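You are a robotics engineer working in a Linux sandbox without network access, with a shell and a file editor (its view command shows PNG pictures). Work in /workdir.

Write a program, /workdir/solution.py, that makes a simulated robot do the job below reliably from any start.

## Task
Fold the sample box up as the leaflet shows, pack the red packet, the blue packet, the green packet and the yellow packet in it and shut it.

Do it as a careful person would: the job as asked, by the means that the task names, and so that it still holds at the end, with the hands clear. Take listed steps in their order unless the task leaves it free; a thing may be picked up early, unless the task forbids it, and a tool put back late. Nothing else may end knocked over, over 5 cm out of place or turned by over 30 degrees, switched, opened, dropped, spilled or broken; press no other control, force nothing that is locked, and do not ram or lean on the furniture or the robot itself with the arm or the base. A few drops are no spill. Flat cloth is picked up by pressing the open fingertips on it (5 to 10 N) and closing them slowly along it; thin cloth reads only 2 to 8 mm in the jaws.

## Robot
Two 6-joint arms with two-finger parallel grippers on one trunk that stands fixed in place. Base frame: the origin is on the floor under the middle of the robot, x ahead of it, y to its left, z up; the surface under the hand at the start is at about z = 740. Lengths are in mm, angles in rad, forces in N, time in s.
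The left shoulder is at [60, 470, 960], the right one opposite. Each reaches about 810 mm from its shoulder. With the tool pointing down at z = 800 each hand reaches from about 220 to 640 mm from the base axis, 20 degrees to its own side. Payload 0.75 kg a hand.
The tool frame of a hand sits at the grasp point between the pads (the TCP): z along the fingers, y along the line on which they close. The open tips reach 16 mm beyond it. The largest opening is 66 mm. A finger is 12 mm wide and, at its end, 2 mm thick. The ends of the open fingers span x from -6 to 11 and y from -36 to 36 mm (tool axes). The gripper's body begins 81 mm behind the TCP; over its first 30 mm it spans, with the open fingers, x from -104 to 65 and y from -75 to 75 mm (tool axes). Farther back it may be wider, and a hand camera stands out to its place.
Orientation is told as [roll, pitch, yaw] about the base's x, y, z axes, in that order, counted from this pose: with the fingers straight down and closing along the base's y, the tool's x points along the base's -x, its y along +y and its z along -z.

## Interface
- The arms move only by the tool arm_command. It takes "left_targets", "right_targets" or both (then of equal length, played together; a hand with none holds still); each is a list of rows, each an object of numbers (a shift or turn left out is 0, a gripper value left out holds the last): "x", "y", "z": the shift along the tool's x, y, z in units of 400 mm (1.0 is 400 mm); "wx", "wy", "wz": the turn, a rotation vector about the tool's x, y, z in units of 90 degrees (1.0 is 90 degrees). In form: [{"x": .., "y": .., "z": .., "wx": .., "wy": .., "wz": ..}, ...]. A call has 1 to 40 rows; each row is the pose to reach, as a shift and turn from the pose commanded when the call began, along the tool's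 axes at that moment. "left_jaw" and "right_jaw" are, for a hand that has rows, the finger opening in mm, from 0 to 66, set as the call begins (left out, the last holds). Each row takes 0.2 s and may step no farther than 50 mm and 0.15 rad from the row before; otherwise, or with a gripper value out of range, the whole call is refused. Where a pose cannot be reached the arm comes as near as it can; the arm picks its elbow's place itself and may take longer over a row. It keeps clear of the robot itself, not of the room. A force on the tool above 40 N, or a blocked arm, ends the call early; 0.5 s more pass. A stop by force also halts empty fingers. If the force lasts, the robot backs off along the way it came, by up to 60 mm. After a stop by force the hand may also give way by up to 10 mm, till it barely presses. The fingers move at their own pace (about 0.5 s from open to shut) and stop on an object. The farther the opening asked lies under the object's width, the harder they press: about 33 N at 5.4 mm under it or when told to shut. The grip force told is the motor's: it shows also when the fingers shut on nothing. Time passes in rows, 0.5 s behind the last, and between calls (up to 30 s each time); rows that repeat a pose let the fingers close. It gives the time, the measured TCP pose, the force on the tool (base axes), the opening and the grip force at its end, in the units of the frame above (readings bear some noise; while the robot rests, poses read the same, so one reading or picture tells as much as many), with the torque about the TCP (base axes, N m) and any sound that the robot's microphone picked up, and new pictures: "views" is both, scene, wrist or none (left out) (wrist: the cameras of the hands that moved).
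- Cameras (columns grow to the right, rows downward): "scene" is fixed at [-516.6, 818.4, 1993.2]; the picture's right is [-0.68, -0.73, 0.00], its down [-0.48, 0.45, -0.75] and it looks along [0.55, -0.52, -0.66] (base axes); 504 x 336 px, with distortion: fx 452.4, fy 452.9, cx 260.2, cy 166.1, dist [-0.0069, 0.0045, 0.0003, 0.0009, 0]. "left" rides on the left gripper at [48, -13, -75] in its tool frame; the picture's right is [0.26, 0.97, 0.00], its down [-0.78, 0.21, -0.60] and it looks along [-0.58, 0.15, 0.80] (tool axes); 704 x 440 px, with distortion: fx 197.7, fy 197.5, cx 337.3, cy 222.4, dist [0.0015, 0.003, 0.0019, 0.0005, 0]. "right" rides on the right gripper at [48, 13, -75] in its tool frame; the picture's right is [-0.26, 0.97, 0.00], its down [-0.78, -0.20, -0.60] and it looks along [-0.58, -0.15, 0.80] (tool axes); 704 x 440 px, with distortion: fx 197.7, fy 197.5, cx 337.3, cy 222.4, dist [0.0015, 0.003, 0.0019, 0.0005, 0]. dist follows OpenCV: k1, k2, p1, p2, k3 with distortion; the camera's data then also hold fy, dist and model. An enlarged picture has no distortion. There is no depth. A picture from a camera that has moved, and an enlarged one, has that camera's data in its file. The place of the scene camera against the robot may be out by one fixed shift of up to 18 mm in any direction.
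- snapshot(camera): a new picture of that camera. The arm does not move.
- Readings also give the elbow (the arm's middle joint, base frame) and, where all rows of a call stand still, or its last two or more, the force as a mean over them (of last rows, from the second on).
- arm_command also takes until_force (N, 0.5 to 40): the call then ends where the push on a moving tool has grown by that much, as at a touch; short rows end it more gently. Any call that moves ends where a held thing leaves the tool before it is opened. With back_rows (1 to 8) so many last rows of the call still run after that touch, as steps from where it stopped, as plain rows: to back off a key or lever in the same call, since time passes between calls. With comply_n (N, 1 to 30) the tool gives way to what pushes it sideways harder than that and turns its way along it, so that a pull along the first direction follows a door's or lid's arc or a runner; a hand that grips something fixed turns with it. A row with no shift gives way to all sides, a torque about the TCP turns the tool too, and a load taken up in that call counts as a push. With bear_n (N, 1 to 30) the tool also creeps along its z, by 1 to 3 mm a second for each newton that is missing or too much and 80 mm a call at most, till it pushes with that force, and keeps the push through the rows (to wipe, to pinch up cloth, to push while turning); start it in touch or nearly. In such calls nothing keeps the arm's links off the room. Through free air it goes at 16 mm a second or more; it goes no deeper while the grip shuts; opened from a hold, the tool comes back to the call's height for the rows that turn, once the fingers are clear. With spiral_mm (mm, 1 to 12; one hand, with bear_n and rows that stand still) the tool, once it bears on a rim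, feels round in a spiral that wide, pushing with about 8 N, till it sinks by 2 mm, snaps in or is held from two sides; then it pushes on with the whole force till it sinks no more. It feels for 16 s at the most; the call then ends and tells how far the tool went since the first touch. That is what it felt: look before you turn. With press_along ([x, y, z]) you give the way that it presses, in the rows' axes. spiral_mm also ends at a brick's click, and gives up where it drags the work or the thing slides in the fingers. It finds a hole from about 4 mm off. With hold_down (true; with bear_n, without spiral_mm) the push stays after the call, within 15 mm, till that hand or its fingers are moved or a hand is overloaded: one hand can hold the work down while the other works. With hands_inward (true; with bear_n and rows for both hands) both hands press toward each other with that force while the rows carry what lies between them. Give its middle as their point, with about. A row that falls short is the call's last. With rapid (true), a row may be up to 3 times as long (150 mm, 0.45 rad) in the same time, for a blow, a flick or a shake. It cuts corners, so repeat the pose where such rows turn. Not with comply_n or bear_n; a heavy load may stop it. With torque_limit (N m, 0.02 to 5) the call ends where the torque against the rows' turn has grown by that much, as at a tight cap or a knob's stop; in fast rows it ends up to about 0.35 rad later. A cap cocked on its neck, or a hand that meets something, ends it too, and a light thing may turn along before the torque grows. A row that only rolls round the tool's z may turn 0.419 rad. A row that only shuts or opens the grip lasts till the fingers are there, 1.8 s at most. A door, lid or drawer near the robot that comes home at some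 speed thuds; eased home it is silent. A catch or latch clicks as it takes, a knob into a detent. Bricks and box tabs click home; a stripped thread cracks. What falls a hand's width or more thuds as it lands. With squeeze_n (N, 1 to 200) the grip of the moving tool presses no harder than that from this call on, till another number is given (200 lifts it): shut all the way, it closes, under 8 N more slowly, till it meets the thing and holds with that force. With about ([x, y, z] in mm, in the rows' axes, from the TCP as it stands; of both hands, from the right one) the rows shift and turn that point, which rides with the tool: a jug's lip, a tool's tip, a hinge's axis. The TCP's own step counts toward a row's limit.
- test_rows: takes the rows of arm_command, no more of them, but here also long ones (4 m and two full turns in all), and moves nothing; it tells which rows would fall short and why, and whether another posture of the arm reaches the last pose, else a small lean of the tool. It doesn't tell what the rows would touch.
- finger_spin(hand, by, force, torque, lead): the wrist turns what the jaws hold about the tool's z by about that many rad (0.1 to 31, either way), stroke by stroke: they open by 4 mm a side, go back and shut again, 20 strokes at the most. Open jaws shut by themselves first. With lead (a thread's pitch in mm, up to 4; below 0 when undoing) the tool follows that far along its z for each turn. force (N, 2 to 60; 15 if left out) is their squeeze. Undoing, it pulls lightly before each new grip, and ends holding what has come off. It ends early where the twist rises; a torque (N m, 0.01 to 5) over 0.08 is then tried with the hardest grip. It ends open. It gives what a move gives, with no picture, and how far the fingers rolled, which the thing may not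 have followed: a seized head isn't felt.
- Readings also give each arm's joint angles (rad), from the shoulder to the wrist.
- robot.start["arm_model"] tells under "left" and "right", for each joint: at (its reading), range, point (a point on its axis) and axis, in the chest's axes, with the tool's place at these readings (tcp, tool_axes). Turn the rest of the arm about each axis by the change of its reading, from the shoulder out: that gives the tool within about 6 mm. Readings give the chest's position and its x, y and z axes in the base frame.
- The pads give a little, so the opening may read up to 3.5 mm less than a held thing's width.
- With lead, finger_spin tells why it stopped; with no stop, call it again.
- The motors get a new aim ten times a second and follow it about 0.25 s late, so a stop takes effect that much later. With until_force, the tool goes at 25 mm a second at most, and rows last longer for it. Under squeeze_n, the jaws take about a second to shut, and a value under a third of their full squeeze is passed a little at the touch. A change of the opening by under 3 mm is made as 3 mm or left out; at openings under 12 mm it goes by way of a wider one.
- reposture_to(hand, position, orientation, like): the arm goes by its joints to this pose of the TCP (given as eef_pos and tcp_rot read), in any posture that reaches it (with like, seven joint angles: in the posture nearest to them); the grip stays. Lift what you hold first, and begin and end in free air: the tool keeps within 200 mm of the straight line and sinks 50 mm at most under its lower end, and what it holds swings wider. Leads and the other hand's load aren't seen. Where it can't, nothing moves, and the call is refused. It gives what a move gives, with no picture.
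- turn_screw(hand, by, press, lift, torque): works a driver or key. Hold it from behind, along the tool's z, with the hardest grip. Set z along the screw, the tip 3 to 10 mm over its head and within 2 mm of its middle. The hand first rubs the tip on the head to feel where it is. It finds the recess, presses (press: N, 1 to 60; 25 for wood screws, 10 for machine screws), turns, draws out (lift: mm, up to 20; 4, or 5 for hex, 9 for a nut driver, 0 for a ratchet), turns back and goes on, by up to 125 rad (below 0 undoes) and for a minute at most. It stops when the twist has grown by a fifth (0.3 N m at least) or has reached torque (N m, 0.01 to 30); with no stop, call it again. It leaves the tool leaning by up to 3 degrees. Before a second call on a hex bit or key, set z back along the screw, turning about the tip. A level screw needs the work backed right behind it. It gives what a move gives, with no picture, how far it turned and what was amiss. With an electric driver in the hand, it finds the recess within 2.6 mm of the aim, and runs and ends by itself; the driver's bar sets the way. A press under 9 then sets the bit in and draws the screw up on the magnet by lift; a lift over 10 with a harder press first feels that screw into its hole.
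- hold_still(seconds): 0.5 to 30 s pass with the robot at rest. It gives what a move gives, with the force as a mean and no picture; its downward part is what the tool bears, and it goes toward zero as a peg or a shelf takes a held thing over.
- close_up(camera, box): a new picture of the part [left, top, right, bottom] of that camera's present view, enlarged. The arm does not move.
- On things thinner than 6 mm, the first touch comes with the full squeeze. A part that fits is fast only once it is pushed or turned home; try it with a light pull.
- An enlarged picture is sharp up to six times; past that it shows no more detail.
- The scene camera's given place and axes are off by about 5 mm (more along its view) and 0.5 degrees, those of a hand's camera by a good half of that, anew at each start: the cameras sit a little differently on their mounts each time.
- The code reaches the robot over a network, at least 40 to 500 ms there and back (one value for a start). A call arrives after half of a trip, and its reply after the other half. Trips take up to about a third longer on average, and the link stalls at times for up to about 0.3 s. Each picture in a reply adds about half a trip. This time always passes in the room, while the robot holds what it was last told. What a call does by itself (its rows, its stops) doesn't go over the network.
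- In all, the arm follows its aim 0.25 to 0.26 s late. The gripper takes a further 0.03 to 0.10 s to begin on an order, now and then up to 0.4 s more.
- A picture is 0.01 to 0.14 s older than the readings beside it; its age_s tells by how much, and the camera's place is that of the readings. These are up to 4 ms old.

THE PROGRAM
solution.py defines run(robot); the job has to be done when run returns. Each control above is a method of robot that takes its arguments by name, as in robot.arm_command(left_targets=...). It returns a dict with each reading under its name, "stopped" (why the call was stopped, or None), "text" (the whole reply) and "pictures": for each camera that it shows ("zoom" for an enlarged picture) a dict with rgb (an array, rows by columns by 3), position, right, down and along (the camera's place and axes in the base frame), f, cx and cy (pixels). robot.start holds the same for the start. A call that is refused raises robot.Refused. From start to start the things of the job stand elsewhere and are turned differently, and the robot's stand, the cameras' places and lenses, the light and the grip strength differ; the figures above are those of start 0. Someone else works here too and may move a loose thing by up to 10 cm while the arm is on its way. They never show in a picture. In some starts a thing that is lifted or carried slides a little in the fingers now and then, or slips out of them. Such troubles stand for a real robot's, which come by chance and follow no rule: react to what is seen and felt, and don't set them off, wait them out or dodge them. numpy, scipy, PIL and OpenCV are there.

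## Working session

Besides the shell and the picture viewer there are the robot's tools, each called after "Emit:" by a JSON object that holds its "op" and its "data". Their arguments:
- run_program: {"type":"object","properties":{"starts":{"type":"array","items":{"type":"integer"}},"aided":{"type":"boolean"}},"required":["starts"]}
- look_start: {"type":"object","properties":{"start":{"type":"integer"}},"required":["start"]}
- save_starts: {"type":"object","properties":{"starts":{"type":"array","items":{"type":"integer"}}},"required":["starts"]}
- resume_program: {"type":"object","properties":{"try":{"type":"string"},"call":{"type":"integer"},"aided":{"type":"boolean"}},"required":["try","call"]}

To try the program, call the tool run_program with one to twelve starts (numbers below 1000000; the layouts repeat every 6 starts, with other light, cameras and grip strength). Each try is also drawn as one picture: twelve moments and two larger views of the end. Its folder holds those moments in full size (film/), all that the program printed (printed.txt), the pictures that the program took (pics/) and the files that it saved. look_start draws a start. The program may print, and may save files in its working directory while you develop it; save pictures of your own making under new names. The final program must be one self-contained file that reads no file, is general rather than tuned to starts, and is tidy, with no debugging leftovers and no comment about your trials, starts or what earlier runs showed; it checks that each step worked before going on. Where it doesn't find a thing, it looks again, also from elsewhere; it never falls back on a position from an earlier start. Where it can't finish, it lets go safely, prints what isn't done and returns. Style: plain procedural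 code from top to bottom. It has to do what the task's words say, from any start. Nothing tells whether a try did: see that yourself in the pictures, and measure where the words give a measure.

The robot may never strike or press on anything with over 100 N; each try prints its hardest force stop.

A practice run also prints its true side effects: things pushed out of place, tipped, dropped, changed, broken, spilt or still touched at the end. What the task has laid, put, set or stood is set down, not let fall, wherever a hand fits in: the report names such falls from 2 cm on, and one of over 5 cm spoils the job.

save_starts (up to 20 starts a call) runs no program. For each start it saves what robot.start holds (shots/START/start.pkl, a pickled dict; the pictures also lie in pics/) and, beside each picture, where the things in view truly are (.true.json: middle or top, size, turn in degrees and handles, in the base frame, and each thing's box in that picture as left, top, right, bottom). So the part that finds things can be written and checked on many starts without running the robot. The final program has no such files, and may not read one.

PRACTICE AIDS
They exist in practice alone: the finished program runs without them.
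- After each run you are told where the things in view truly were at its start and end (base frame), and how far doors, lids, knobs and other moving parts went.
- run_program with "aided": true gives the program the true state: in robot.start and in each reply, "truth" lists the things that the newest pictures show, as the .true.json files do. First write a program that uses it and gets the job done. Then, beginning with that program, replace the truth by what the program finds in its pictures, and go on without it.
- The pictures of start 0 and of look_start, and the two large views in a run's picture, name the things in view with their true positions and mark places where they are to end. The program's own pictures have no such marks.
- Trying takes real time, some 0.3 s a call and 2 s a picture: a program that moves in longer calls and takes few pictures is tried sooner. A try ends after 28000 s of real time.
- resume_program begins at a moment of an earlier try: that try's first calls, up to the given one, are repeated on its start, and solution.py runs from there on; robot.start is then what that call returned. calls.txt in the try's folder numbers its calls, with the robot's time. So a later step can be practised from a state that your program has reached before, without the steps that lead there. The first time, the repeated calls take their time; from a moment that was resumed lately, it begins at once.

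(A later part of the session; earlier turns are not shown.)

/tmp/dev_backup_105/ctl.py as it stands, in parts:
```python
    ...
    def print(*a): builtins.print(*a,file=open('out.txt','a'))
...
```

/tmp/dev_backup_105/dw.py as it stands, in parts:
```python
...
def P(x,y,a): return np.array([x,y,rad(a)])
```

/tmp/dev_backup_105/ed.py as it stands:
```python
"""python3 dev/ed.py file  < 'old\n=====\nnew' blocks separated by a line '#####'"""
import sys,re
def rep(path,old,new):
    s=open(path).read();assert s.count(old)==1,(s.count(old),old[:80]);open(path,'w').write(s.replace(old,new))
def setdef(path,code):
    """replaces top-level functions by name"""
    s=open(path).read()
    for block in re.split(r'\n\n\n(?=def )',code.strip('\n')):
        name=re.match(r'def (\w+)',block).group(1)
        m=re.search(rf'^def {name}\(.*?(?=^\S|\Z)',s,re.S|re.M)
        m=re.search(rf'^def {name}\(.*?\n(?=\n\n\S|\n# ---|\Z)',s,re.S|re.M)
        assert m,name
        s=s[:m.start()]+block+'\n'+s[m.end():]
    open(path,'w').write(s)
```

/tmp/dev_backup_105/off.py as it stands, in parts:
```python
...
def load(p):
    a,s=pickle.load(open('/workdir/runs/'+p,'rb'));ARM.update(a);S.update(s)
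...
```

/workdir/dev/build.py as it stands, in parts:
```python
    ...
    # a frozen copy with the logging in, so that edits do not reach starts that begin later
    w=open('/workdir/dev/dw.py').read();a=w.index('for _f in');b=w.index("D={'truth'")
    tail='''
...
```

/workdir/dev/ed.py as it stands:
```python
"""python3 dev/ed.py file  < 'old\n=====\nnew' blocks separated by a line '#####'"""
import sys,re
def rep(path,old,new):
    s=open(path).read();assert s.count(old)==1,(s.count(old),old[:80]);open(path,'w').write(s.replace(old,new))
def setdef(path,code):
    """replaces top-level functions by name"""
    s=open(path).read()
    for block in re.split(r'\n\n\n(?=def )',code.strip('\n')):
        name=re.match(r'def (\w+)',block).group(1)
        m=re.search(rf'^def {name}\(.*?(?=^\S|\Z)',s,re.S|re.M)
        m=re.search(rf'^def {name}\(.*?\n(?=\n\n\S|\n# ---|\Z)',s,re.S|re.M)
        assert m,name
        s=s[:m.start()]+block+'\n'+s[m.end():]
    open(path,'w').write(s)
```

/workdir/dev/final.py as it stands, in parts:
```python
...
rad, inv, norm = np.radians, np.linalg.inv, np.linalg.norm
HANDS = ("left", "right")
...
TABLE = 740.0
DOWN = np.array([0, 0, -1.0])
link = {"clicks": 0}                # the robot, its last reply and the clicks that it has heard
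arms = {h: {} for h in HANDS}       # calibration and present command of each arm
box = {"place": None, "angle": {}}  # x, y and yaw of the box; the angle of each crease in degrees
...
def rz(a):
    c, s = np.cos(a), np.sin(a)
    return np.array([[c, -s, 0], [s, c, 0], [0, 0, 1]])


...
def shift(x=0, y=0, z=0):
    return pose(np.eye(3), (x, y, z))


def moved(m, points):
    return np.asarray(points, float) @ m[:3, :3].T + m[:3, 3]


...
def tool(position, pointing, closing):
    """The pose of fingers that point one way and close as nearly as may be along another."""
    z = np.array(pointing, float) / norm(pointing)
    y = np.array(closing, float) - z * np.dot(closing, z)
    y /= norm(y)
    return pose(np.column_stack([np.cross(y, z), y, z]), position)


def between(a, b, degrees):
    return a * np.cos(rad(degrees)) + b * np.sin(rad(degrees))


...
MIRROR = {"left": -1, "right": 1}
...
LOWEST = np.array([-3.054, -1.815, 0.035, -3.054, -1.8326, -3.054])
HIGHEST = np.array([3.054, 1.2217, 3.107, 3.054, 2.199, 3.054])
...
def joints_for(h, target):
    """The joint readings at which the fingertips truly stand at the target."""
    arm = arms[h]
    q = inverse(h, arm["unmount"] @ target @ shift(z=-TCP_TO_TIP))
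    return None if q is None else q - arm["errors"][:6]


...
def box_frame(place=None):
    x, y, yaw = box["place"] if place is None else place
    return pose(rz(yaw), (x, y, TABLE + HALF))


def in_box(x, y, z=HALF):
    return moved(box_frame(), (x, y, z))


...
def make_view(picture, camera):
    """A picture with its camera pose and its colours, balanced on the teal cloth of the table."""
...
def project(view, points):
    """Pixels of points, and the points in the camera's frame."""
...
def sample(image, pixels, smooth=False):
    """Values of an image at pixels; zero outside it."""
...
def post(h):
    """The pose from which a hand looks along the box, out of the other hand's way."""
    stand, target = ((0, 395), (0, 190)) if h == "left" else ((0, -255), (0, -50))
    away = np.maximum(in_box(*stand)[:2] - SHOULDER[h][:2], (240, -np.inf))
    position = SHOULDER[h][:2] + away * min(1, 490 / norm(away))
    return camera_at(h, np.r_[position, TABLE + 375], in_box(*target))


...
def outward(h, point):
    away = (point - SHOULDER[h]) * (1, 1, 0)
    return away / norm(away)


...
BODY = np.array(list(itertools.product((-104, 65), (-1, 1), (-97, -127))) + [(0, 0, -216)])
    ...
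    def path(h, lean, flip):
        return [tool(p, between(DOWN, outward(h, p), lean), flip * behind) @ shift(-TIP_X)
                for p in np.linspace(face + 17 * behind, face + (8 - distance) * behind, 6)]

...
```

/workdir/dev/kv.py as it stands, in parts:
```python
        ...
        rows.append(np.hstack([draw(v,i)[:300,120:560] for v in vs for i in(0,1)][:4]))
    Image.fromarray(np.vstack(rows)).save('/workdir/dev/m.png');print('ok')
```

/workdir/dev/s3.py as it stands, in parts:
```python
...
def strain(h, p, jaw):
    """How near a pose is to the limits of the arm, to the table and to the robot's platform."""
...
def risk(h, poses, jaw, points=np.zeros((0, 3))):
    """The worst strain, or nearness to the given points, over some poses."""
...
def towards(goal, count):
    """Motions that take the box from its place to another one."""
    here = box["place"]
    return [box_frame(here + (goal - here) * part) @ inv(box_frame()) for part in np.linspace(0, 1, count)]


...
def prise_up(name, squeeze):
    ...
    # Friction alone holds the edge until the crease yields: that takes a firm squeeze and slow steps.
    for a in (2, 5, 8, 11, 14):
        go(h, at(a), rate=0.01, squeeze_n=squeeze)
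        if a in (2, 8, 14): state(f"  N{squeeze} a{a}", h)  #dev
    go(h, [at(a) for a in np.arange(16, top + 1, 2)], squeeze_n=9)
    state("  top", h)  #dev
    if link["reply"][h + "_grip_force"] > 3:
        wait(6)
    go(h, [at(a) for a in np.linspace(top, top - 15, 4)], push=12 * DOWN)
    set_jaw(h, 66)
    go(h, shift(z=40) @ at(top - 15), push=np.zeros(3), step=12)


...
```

```bash
cd /workdir && python3 - <<'E'
import sys; sys.path.insert(0,'dev')
from ed import rep
rep('dev/s3.py','''np.linspace(top, top - 15, 4)], push=12 * DOWN)''','''np.linspace(top, top - 15, 4)], push=4 * DOWN)''')
E
cat > /tmp/t.py <<'E'
exec(open('/workdir/dev/dw.py').read())
log=lambda *a:None
a,b,p,d,r=pickle.load(open('/workdir/runs/105_start68/ck_02.pkl','rb'));arms.update(a);link['reply']=r
goal=P(415,120,22)
spots = {"left": ((-40, 220), (-70, 170), (40, 180)), "right": ((-40, -107), (-75, -160), (40, -107))}
def stance(h, spot, lean):
    away = outward(h, in_box(*spot))
    return tool(in_box(*spot), between(DOWN, away, lean), np.cross(away, DOWN)) @ shift(-9)
cs = (((-70, 60, 150), 5, 0, 0), ((-110, 120, 90), 25, 0.3, -60), ((-20, 90, 110), 15, -0.3, 50),
             ((20, 0, 130), 40, 0, -30), ((-100, -20, 100), 10, 0.25, -85), ((-60, 50, 70), 35, -0.25, 25))
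def ncal(h):
    s=-MIRROR[h];n=0;bad=0
    for (x, y, z), lean, sideways, roll in cs:
        point = moved(box_frame(), (x, s * y - 40 * (s < 0), z))
        away, closing = outward(h, point), rz(box["place"][2] + rad(s * roll))[:, 1]
        for more in range(0, 60, 5):
            target = tool(point, between(DOWN, away, lean + more) + s * sideways * np.cross(away, DOWN), closing)
            q = joints_for(h, target)
            if q is not None and q[2] > 0.65:
                n+=1; bad+= bool((q<LOWEST).any() or (q>HIGHEST).any())+10*(strain(h,target,6)==np.inf); break
    q=joints_for(h,post(h))
    return f"{n}/{bad}{'' if q is not None and (q>LOWEST).all() and (q<HIGHEST).all() else 'POST'}"
for th in (-45,-30,-15,0,15,30,45,60):
    out=[]
    for rr,lat in ((410,-80),(410,60),(490,-80),(490,60)):
        box['place']=np.r_[rz(rad(th))[:2,:2]@(rr,lat),rad(th)];box['angle'].clear()
        c=[min(lean/30+spots[h].index(s)/4+risk(h,[m@stance(h,s,lean) for m in towards(goal,3)],12) for s in spots[h] for lean in range(5,46,5)) for h in HANDS]
        out.append(f"({box['place'][0]:.0f},{box['place'][1]:.0f}) drag {c[0]:.1f},{c[1]:.1f} cal {ncal('left')} {ncal('right')}")
    print(th,' | '.join(out))
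E
python3 /tmp/t.py
```

```text
-45 (233,-346) drag inf,inf cal 5/30 6/21 | (332,-247) drag 2.3,inf cal 6/10 6/10 | (290,-403) drag inf,inf cal 1/0 6/11 | (389,-304) drag inf,inf cal 4/11 6/10
-30 (315,-274) drag 1.9,inf cal 5/10 6/10 | (385,-153) drag 0.5,1.3 cal 6/0 6/10 | (384,-314) drag inf,1.8 cal 3/11 6/10 | (454,-193) drag 1.9,0.7 cal 6/10 6/10
-15 (375,-183) drag 0.6,1.2 cal 6/0 6/10 | (412,-48) drag 0.6,0.4 cal 6/0 6/0 | (453,-204) drag 1.7,0.7 cal 6/11 6/10 | (489,-69) drag 0.5,0.4 cal 6/0 6/0
0 (410,-80) drag 0.7,0.4 cal 6/0 6/10 | (410,60) drag 0.6,0.4 cal 6/0 6/0 | (490,-80) drag 0.6,0.4 cal 6/0 6/0 | (490,60) drag 0.6,0.4 cal 6/0 6/0
15 (417,29) drag 0.7,0.4 cal 6/0 6/0 | (381,164) drag 0.7,0.4 cal 6/10 6/0 | (494,50) drag 0.7,0.4 cal 6/0 6/0 | (458,185) drag 0.7,0.8 cal 6/10 6/0
30 (395,136) drag 0.9,0.4 cal 6/10 6/0 | (325,257) drag 2.0,0.9 cal 6/10 6/0 | (464,176) drag 0.7,1.3 cal 6/10 6/0 | (394,297) drag 1.3,inf cal 6/10 5/0
45 (346,233) drag inf,1.2 cal 6/10 6/0 | (247,332) drag inf,inf cal 6/20 5/10 | (403,290) drag 1.6,inf cal 6/10 4/0 | (304,389) drag inf,inf cal 6/20POST 1/0
60 (274,315) drag inf,3.4 cal 6/20 5/10 | (153,385) drag inf,inf cal 6/21 4/21 | (314,384) drag inf,inf cal 6/20POST 1/10 | (193,454) drag inf,inf cal 6/20 1/11/workdir/dev/s1.py:132: RuntimeWarning: invalid value encountered in arccos
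  waist, bend, crank = np.arctan2(y, x), np.arccos(c), np.arctan2(UPPER_ARM[0], UPPER_ARM[2])
```

```bash
cd /workdir; cat > /tmp/t.py <<'E'
exec(open('/workdir/dev/dw.py').read())
log=lambda *a:None
a,b,p,d,r=pickle.load(open('/workdir/runs/105_start68/ck_02.pkl','rb'));arms.update(a);link['reply']=r
goal=P(415,120,22)
def stance(h, spot, lean):
    away = outward(h, in_box(*spot))
    return tool(in_box(*spot), between(DOWN, away, lean), np.cross(away, DOWN)) @ shift(-9)
def why(h,p,jaw=12):
    q, body = joints_for(h, p), moved(p, BODY * (1, 52 + 0.35 * jaw, 1))
    if q is None: return 'R'
    spare, ahead = np.minimum(q - LOWEST, HIGHEST - q).min(), body[body[:, 2] < 860, 0].min(initial=999)
    s=''.join(k for k,v in zip('EWFSTP',(q[2] < 0.55, q[4] < 0.22, abs(q[3]) > 2.4, spare < 0.06, body[:, 2].min() < TABLE + 8, ahead < 178)) if v)
    return s or '.'
for pl,h,spots in ((P(346,233,45),'left',((40,180),(75,150),(70,107),(75,250),(60,50))),(P(403,290,45),'right',((-75,-160),(-125,-110),(-125,-50))),(P(315,-274,-30),'right',((40,-107),(75,-160),(125,-110),(60,-40))),(P(384,-314,-30),'left',((-70,170),(-70,260),(-50,305)))):
    box['place']=pl;print(pl*[1,1,57.3],h)
    for s in spots:
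        print('  ',s,in_box(*s)[:2],' '.join(f"{lean}:"+'/'.join(why(h,m@stance(h,s,lean)) for m in towards(goal,3)) for lean in (-15,-5,5,15,25,35,45,55)))
E
python3 /tmp/t.py
```

```text
[346. 233.  45.] left
   (40, 180) [247.  388.6] -15:././. -5:././. 5:P/./. 15:WFSP/W/. 25:FSP/F/W 35:FSP/FS/. 45:FSP/FSP/F 55:FSP/FSP/FS
   (75, 150) [293.  392.1] -15:././. -5:././. 5:././. 15:W/W/. 25:FSP/WF/W 35:FSP/FS/. 45:FSP/FS/F 55:FSP/FS/FS
   (70, 107) [319.8 358.2] -15:././. -5:././. 5:././. 15:W/./. 25:WFS/W/. 35:FS/F/. 45:FS/FS/F 55:FSP/FS/F
   (75, 250) [222.3 462.8] -15:././. -5:P/./. 5:WP/./. 15:WFSP/W/. 25:FSP/FS/W 35:FSP/FSP/F 45:FSP/FSP/FS 55:FSP/FSP/FS
   (60, 50) [353.1 310.8] -15:././. -5:././. 5:././. 15:././. 25:WFS/W/. 35:FS/F/. 45:FS/FS/. 55:FS/FS/F
[403. 290.  45.] right
   (-75, -160) [463.1 123.8] -15:R/R/ES -5:R/R/. 5:R/R/. 15:R/./. 25:R/./. 35:ES/./. 45:S/W/. 55:W/F/F
   (-125, -110) [392.4 123.8] -15:R/R/. -5:R/R/. 5:R/S/. 15:R/./. 25:ES/./. 35:././. 45:./W/. 55:WFS/F/F
   (-125, -50) [350.  166.3] -15:R/R/R -5:R/R/. 5:R/R/. 15:R/./. 25:R/./. 35:S/./. 45:./W/. 55:WFS/F/.
[ 315. -274.  -30.] right
   (40, -107) [ 296.1 -386.7] -15:././R -5:././R 5:././R 15:W/./R 25:FS/W/S 35:FSP/WF/. 45:FSP/FS/. 55:FSP/FS/.
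   (75, -160) [ 300.  -450.1] -15:././R -5:././R 5:././R 15:W/./R 25:FS/W/ES 35:FSP/WFS/. 45:FSP/FS/. 55:FSP/FS/.
   (125, -110) [ 368.3 -431.8] -15:././R -5:././R 5:././R 15:W/./R 25:WFS/./R 35:FS/WF/R 45:FS/FS/ES 55:FS/FS/S
   (60, -40) [ 347.  -338.6] -15:././R -5:././R 5:././R 15:W/./R 25:WFS/./R 35:FS/W/R 45:FS/F/S 55:FS/F/S
[ 384. -314.  -30.] left
   (-70, 170) [ 408.4 -131.8] -15:R/./. -5:R/./. 5:R/./. 15:R/./. 25:R/./P 35:S/./P 45:././SP 55:WF/F/SP
   (-70, 260) [453.4 -53.8] -15:R/./. -5:R/./. 5:R/./. 15:R/./WP 25:././P 35:././SP 45:W/F/P 55:WFS/FS/P
   (-50, 305) [493.2 -24.9] -15:R/./. -5:R/./. 5:R/./. 15:R/./WP 25:./W/P 35:././SP 45:W/F/P 55:WFS/FS/P
```

```bash
cd /workdir && ls shots | head -30; cat > /tmp/t.py <<'E'
exec(open('/workdir/dev/dw.py').read())
from PIL import Image
import json
tiles=[]
for s in range(66,72):
    d=f'/workdir/runs/105_start{s}'
    ks=sorted(glob.glob(d+'/k*.pkl'))
    X,Y=np.meshgrid(np.arange(1100,-200,-4.0),np.arange(900,-900,-4.0),indexing='ij')
    pts=np.stack([X,Y,0*X+TABLE],-1)
    acc=np.zeros(X.shape+(3,));n=np.zeros(X.shape)
    for f in ks[:30]:
        for pic,cam in pickle.load(open(f,'rb'))['views']:
            if cam[2,3]<TABLE+280: continue
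            v=make_view(pic,cam);px,loc=project(v,pts)
            ok=(loc[...,2]>50)&(px[...,0]>2)&(px[...,0]<700)&(px[...,1]>2)&(px[...,1]<436)
            t=sample(v['tone'],px)*ok
            acc[...,1]+=(t<0);acc[...,0]+=(t>0);n+=ok
    im=np.zeros(X.shape+(3,),np.uint8);im[...,1]=np.minimum(acc[...,1],3)*70;im[...,0]=np.minimum(acc[...,0],3)*70
    for x in range(0,1100,200): im[int((1100-x)/4),:,2]=255
    for y in range(-800,900,200): im[:,int((900-y)/4),2]=255
    cv2.circle(im,(225,275),5,(255,255,255),-1);cv2.putText(im,str(s%6),(5,20),0,0.7,(255,255,255),2)
    tiles.append(im)
Image.fromarray(np.vstack([np.hstack(tiles[:3]),np.hstack(tiles[3:])])).save('/workdir/dev/m.png')
E
python3 /tmp/t.py
```

```text
0
1
10
11
2
3
4
5
6
7
8
9
```

View /workdir/dev/m.png

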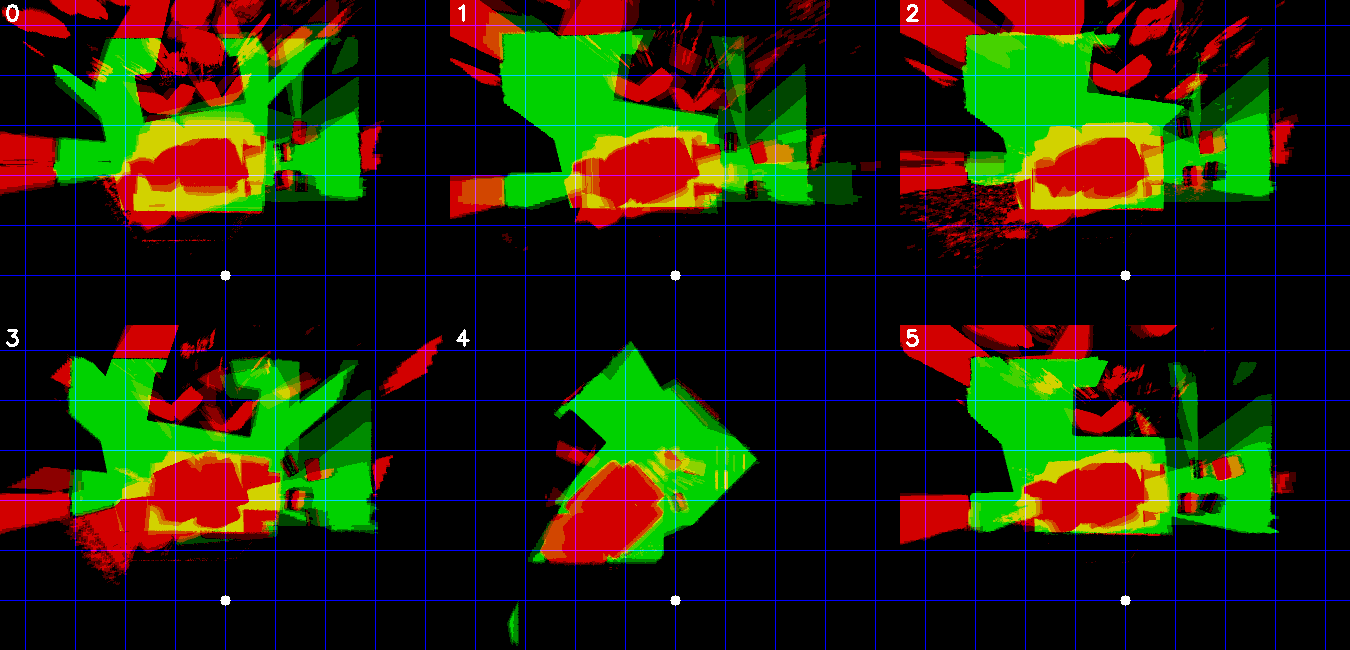

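```bash
cd /workdir && wc -l dev/s?.py && cat dev/build.py && cat dev/s3.py
```

```text
  363 dev/s1.py
  481 dev/s2.py
  315 dev/s3.py
  306 dev/s4.py
  365 dev/s5.py
 1830 total
"""python3 dev/build.py final|dev"""
import sys,re,glob,os
src=''.join(open(f).read() for f in sorted(glob.glob('/workdir/dev/s[0-9].py')))
out=''.join(l for l in src.splitlines(True) if not l.rstrip().endswith('#dev'))
open('/workdir/dev/final.py','w').write(out);compile(out,'final','exec')
if sys.argv[1]=='final': open('/workdir/solution.py','w').write(out)
else:
    # a frozen copy with the logging in, so that edits do not reach starts that begin later
    w=open('/workdir/dev/dw.py').read();a=w.index('for _f in');b=w.index("D={'truth'")
    tail='''
job=run
@guarded
def run(robot):
    if robot.start['t']<1: return job(Count(robot))
    resume(robot,%s);s=start_arms;r=link['reply'];globals()['start_arms']=lambda:link.update(reply=r);job(link['robot'])
'''%(','.join(map(repr,sys.argv[2:])) or "'*/ck_[0-9][0-9]'")
    open('/workdir/solution.py','w').write(w[:a]+src+'\n'+w[b:]+tail)
print(len(out.splitlines()),'lines')

# ---------------------------------------------------------------- planning

def hand_parts(jaw):
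    """Boxes round the gripper's body, its camera and its finger carriers, in the fingertips' frame."""
    body, carriers = 52 + 0.35 * jaw, jaw / 2 + 34
    return np.array([[[-104, -body, -230], [65, body, -97]], [[22, -36, -115], [72, 36, -76]],
                     [[-16, -carriers, -97], [16, carriers, -60]]])


def hand_points(p, jaw):
    grid = np.array(list(itertools.product(np.linspace(0, 1, 5), np.linspace(0, 1, 4), np.linspace(0, 1, 3))))
    fingers = [(3, s * jaw / 2, -d) for s in (-1, 1) for d in (0, 30)]
    return moved(p, np.vstack([low + grid * (high - low) for low, high in hand_parts(jaw)] + [fingers]))


BODY = np.array(list(itertools.product((-104, 65), (-1, 1), (-97, -127))) + [(0, 0, -216)])


def strain(h, p, jaw):
    """How near a pose is to the limits of the arm, to the table and to the robot's platform."""
    q, body = joints_for(h, p), moved(p, BODY * (1, 52 + 0.35 * jaw, 1))
    if q is None:
        return np.inf
    spare, ahead = np.minimum(q - LOWEST, HIGHEST - q).min(), body[body[:, 2] < 860, 0].min(initial=999)
    if q[2] < 0.55 or q[4] < 0.22 or abs(q[3]) > 2.4 or spare < 0.06 or body[:, 2].min() < TABLE + 8 or ahead < 178:
        return np.inf
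    return np.maximum([3 - 3 * q[2], 2.5 - 5 * q[4], 1 - 5 * spare, abs(q[3]) - 1.5, (200 - ahead) / 30], 0).sum()


def risk(h, poses, jaw, points=np.zeros((0, 3))):
    """The worst strain, or nearness to the given points, over some poses."""
    worst, parts = 0, hand_parts(jaw)
    for p in poses:
        worst = max(worst, strain(h, p, jaw))
        if worst == np.inf:
            break
        local = moved(inv(p), points)
        gap = np.maximum(parts[:, :1] - local, local - parts[:, 1:]).max(-1).min(initial=99)
        worst = max(worst, (max(0, 22 - gap) / 10) ** 2)
    return worst


def choose(cost, *options):
    """The cheapest combination of options."""
    best = min(itertools.product(*options), key=lambda o: cost(*o))
    log("  choose", cost.__qualname__.split(".")[0], best, round(cost(*best), 1))  #dev
    if cost(*best) > 12:
        raise RuntimeError("there is no room for the hand")
    return best


def towards(goal, count):
    """Motions that take the box from its place to another one."""
    here = box["place"]
    return [box_frame(here + (goal - here) * part) @ inv(box_frame()) for part in np.linspace(0, 1, count)]


def distance_to(goal):
    return norm((goal - box["place"]) * (1, 1, 200))


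def set_down(h, target, jaw):
    travel(h, shift(z=25) @ target, jaw)
    go(h, shift(z=6) @ target, step=10, free=True)
    go(h, target, step=3)


# ---------------------------------------------------------------- moving the box

def drag_blank(goal):
    """Slides the flat blank to a place with the fingertips of both hands."""
    spots = {"left": ((-40, 220), (-70, 170), (40, 180)), "right": ((-40, -107), (-75, -160), (40, -107))}

    def stance(h, spot, lean):
        away = outward(h, in_box(*spot))
        return tool(in_box(*spot), between(DOWN, away, lean), np.cross(away, DOWN)) @ shift(-9)

    def force(h, p):
        """An arm is stiff near its shoulder, and presses harder there than it is asked to."""
        return np.interp(norm((p[:3, 3] - SHOULDER[h])[:2]), (250, 350), (9, 15))

    for _ in range(4):
        if distance_to(goal) < 14:
            return
        paths, pushes = {}, {}
        for h in HANDS:
            start = stance(h, *choose(lambda spot, lean: lean / 30 + spots[h].index(spot) / 4 + risk(
                h, [m @ stance(h, spot, lean) for m in towards(goal, 3)], 12), spots[h], range(5, 46, 5)))
            paths[h] = [m @ start for m in towards(goal, int(distance_to(goal) / 6) + 3)]
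            set_down(h, start, 12)
            press(h, force(h, start) * DOWN)
            headings = np.diff([p[:3, 3] for p in paths[h]], axis=0)
            pushes[h] = [force(h, p) * (DOWN + 0.4 * d / norm(d)) for p, d in zip(paths[h], headings)]
        go_together({h: paths[h][1:] for h in HANDS}, pushes, rest=1)
        state("dragged")  #dev
        box["place"] = goal
        go_together({h: [tip(h)] for h in HANDS}, {h: [6 * DOWN] for h in HANDS})
        for h in HANDS:
            lift_off(h)
        look()
    raise RuntimeError("the blank would not slide to the working place")


def lay_blank(goal):
    """The calibration holds only near where it was made, so it is repeated after a long slide."""
    far = distance_to(goal) > 140
    drag_blank(goal)
    if far:
        calibrate()
        D.pop("off", None)  #dev
        look()


def across(name, along, lean, flip):
    """Tool poses round a crease: by the angle of the fingers, their distance from it and an outward offset."""
    point, axis, out, up = crease(name, along)

    def at(angle, reach, offset=0):
        radial, normal = between(out, up, angle), between(out, up, angle - 90)
        return tool(point + radial * reach + normal * offset, between(-radial, axis, lean), flip * normal) @ shift(-3)

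    return at


def follow_pinch(h, name):
    """A pinched flap lies between the fingers, so they tell how far the box has shifted."""
    point, _, out, _ = crease(name)
    p = tip(h)
    box["place"] = box["place"] + np.r_[out[:2] * (p[:3, 1] @ (p[:3, 3] - point)) / (p[:3, 1] @ out), 0]


def take_wall(h, grip, squeeze=20):
    """Pinches an upright panel, and makes sure that it is between the fingers."""
    travel(h, grip @ shift(z=-50), jaw=36)
    go(h, grip, step=12, free=True)
    set_jaw(h, 0, squeeze_n=squeeze)
    state("  wall", h)  #dev
    if not 0.3 < width(h) < 8:
        raise RuntimeError("the fingers missed the wall")


def leave_wall(h):
    set_jaw(h, 36)
    go(h, aim(h) @ shift(z=-50), push=np.zeros(3), step=15, free=True)


def carry(goal):
    """Slides the box to a place, by its near wall once that stands."""
    name = "near side"
    if box["angle"].get(name, 0) < 60:
        return drag_blank(goal)
    for _ in range(3):
        if distance_to(goal) < 14:
            return
        angle, around = min(box["angle"][name], 87.5), obstacles([name])

        def cost(h, along, lean, flip):
            p = across(name, along, lean, flip)(angle, 25)
            return abs(lean) / 20 + abs(along) / 100 + max(
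                risk(h, [p, p @ shift(z=-45)], 36, around), risk(h, [m @ p for m in towards(goal, 3)], 36))

        h, *style = choose(cost, HANDS, (0, -35, 35), (0, -10, 10, -20, 20), (1, -1))
        take_wall(h, across(name, *style)(angle, 25))
        follow_pinch(h, name)
        go(h, [m @ aim(h) for m in towards(goal, int(distance_to(goal) / 12) + 2)[1:]], rest=1)
        box["place"] = goal
        leave_wall(h)
        look()
    raise RuntimeError("the box would not slide to the working place")


# ---------------------------------------------------------------- folding flaps that lie flat

# The length of each kind of flap, and the places along its crease where the fingers may take it.
FLAPS = {"side": (50.0, (-55, -25, 0, 25, 55)), "wing": (42.0, (198, 222, 246)), "tuck": (41.5, (-60, -30, 0, 30, 60))}


def prise_up(name, squeeze):
    """Presses one fingertip beside the crease and tips the hand over it, so the other lifts the flap's edge."""
    length, places = FLAPS[name[-4:]]
    angle, around = rad(box["angle"].get(name, 0)), obstacles(with_children(name))

    def arc(along, flip, jaw):
        at = across(name, along, 0, flip)
        foot = np.sqrt(min(jaw, 63) ** 2 - (length * np.sin(angle)) ** 2) - length * np.cos(angle)
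        return lambda a: at(90 + a, between(HALF, foot, a) + 1, jaw / 2 + 0.3 + between(-foot, HALF, a))

    h, along, flip, top = choose(lambda h, along, flip, top: (54 - top) / 12 + risk(
        h, [arc(along, flip, 66)(a) for a in (0, top / 2, top)], 60, around), HANDS, places, (1, -1), (54, 48, 42))

    def outer_height():
        return moved(tip(h), (TIP_X, flip * width(h) / 2, 1))[2]

    # The edge slips off unless the outer fingertip takes it right down at the table, so it feels for that first.
    set_down(h, shift(z=3) @ arc(along, flip, 66)(-5), 66)
    press(h, 12 * DOWN)
    table, tilt = outer_height(), -1.7
    go(h, arc(along, flip, 66)(tilt), push=32 * DOWN, rate=0.03, rest=1)
    set_jaw(h, 44, squeeze_n=5)
    state("  squeeze", h)  #dev
    span = width(h)
    for _ in range(4):
        gap = outer_height() - table
        log(f"  gap {gap:.2f} tilt {tilt:.2f} w {width(h):.1f}")  #dev
        if gap < 0.3 or width(h) < span - 2.5:
            break
        tilt -= min(gap, 1)
        go(h, arc(along, flip, max(span, length))(tilt), rest=2)
    at = arc(along, flip, max(width(h), length))
    go(h, at(0), rate=0.04)
    # Friction alone holds the edge until the crease yields: that takes a firm squeeze and slow steps.
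    for a in (2, 5, 8, 11, 14):
        go(h, at(a), rate=0.01, squeeze_n=squeeze)
        if a in (2, 8, 14): state(f"  N{squeeze} a{a}", h)  #dev
    go(h, [at(a) for a in np.arange(16, top + 1, 2)], squeeze_n=9)
    state("  top", h)  #dev
    if link["reply"][h + "_grip_force"] > 3:
        wait(6)
    go(h, [at(a) for a in np.linspace(top, top - 15, 4)], push=4 * DOWN)
    set_jaw(h, 66)
    go(h, shift(z=40) @ at(top - 15), push=np.zeros(3), step=12)


def overbend(name, wanted, place):
    """Takes a raised flap between the fingers and bends it far past upright, as card springs back.

    Returns how far it was bent: 0 when the flap lies too low to be taken.
    """
    length, places = FLAPS[name[-4:]]
    angle, around = box["angle"][name], obstacles(with_children(name))

    def grip(steeper):
        """Distance from the crease, offset and opening for fingers that stand steeper than the flap."""
        d, plane = rad(steeper), rad(angle + steeper)
        edge = length * np.sin(d) + HALF * np.cos(d)
        reach = max(18 * np.cos(d), (HALF + (edge + 8) * np.cos(plane)) / np.sin(plane),
                    (16 + 0.75 * edge / np.tan(plane)) * (steeper < 40))
        face = reach * np.tan(d) - HALF / np.cos(d)
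        return reach, (edge + face) / 2, abs(edge - face)

    def plan(h, along, lean, flip, steeper):
        flat, plane = steeper < 40, angle + steeper
        if plane < 55 or flat and angle < 34:
            return np.inf, angle
        reach, offset, jaw = grip(steeper)
        at, (point, axis, _, _) = across(name, along, lean, flip), crease(name)
        worst = risk(h, [at(plane, reach, offset), shift(z=20) @ at(plane, reach + 45, offset)], 66, around)
        held, start = (at(plane, 22), plane) if flat else (at(plane, reach, offset), angle)
        end, slide = start, towards(place, 2)[flat]
        while end < wanted and worst < np.inf:
            p = slide @ turn(axis, min(end + 4, wanted) - start, point) @ held
            further = risk(h, [p], 3 if flat else jaw, moved(slide, around))
            if further > 4:
                break
            end, worst = min(end + 4, wanted), max(worst, further)
        return worst + (wanted - end) / (5 if flat else 12) + abs(lean) / 40 + steeper / 30, end

    options = HANDS, places[::2], (0, -12, 12), (1, -1), (0, 10, 20, 27, 34, 44, 50)
    if angle < 23 or angle < 32 and all(plan(*o)[0] > 12 for o in itertools.product(*options)):
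        return 0
    style = choose(lambda *o: plan(*o)[0], *options)
    h, steeper, end = style[0], style[-1], plan(*style)[1]
    flat, plane, at = steeper < 40, angle + steeper, across(name, *style[1:4])
    reach, offset, jaw = grip(steeper)
    wide = 0 if flat else 6
    travel(h, shift(z=20) @ at(plane, reach + 45, offset + wide), jaw + 29)
    go(h, at(plane, reach + 30, offset + wide), step=15, free=True)
    if not flat:
        go(h, at(plane, reach + 3, offset + wide), step=8)
        set_jaw(h, jaw + 14)
    go(h, at(plane, reach, offset), step=7)
    state("  around", h)  #dev
    set_jaw(h, 0 if flat else jaw - 12, squeeze_n=20 if flat else 12)
    state("  grip", h)  #dev
    held, start = aim(h), angle
    if flat:
        follow_pinch(h, name)
        point, axis, _, _ = crease(name)
        start = np.clip(90, plane, end)
        upright = turn(axis, start - plane, point) @ tip(h)
        go(h, [turn(axis, (start - plane) / 2, point) @ tip(h)]
           + [m @ upright for m in towards(place, int(distance_to(place) / 10) + 2)], push=2 * DOWN)
        held, box["place"] = aim(h), place
    point, axis, _, _ = crease(name)

    def swing(a, b):
        return [turn(axis, x - start, point) @ held for x in np.linspace(a, b, int(abs(b - a) / 5) + 2)[1:]]

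    go(h, swing(start, end), push=2 * DOWN)
    wait(10 if end > 120 else 4)
    state(f"  held {end:.0f}", h)  #dev
    back = swing(end, max(0.6 * end + 2, 60 if flat else start))
    go(h, list(itertools.takewhile(lambda p: strain(h, p, 30) < np.inf, back)) or back[:1], rest=1)
    set_jaw(h, width(h) + 26)
    go(h, shift(z=10) @ aim(h) @ shift(z=-45), push=np.zeros(3), step=12)
    return end


def stand_up(name, wanted, place):
    """Folds a side, a wing or the tuck until it stands nearly upright by itself."""
    squeezes, enough = itertools.cycle((15, 13, 17)), 0.6 * wanted - 5
    for _ in range(12):
        before = box["angle"].setdefault(name, 0)
        if before > enough - 8:  # a crease that has taken all the set it will is not bent again and again
            enough -= 2
        if not overbend(name, wanted, place):
            if distance_to(place) > 25:
                carry(place)
            prise_up(name, next(squeezes))
        look(name)
        log(name, f"{before:.0f} -> {box['angle'][name]:.0f}")  #dev
        if box["angle"][name] > enough:
            return
    raise RuntimeError(f"the {name} would not stand up")
```

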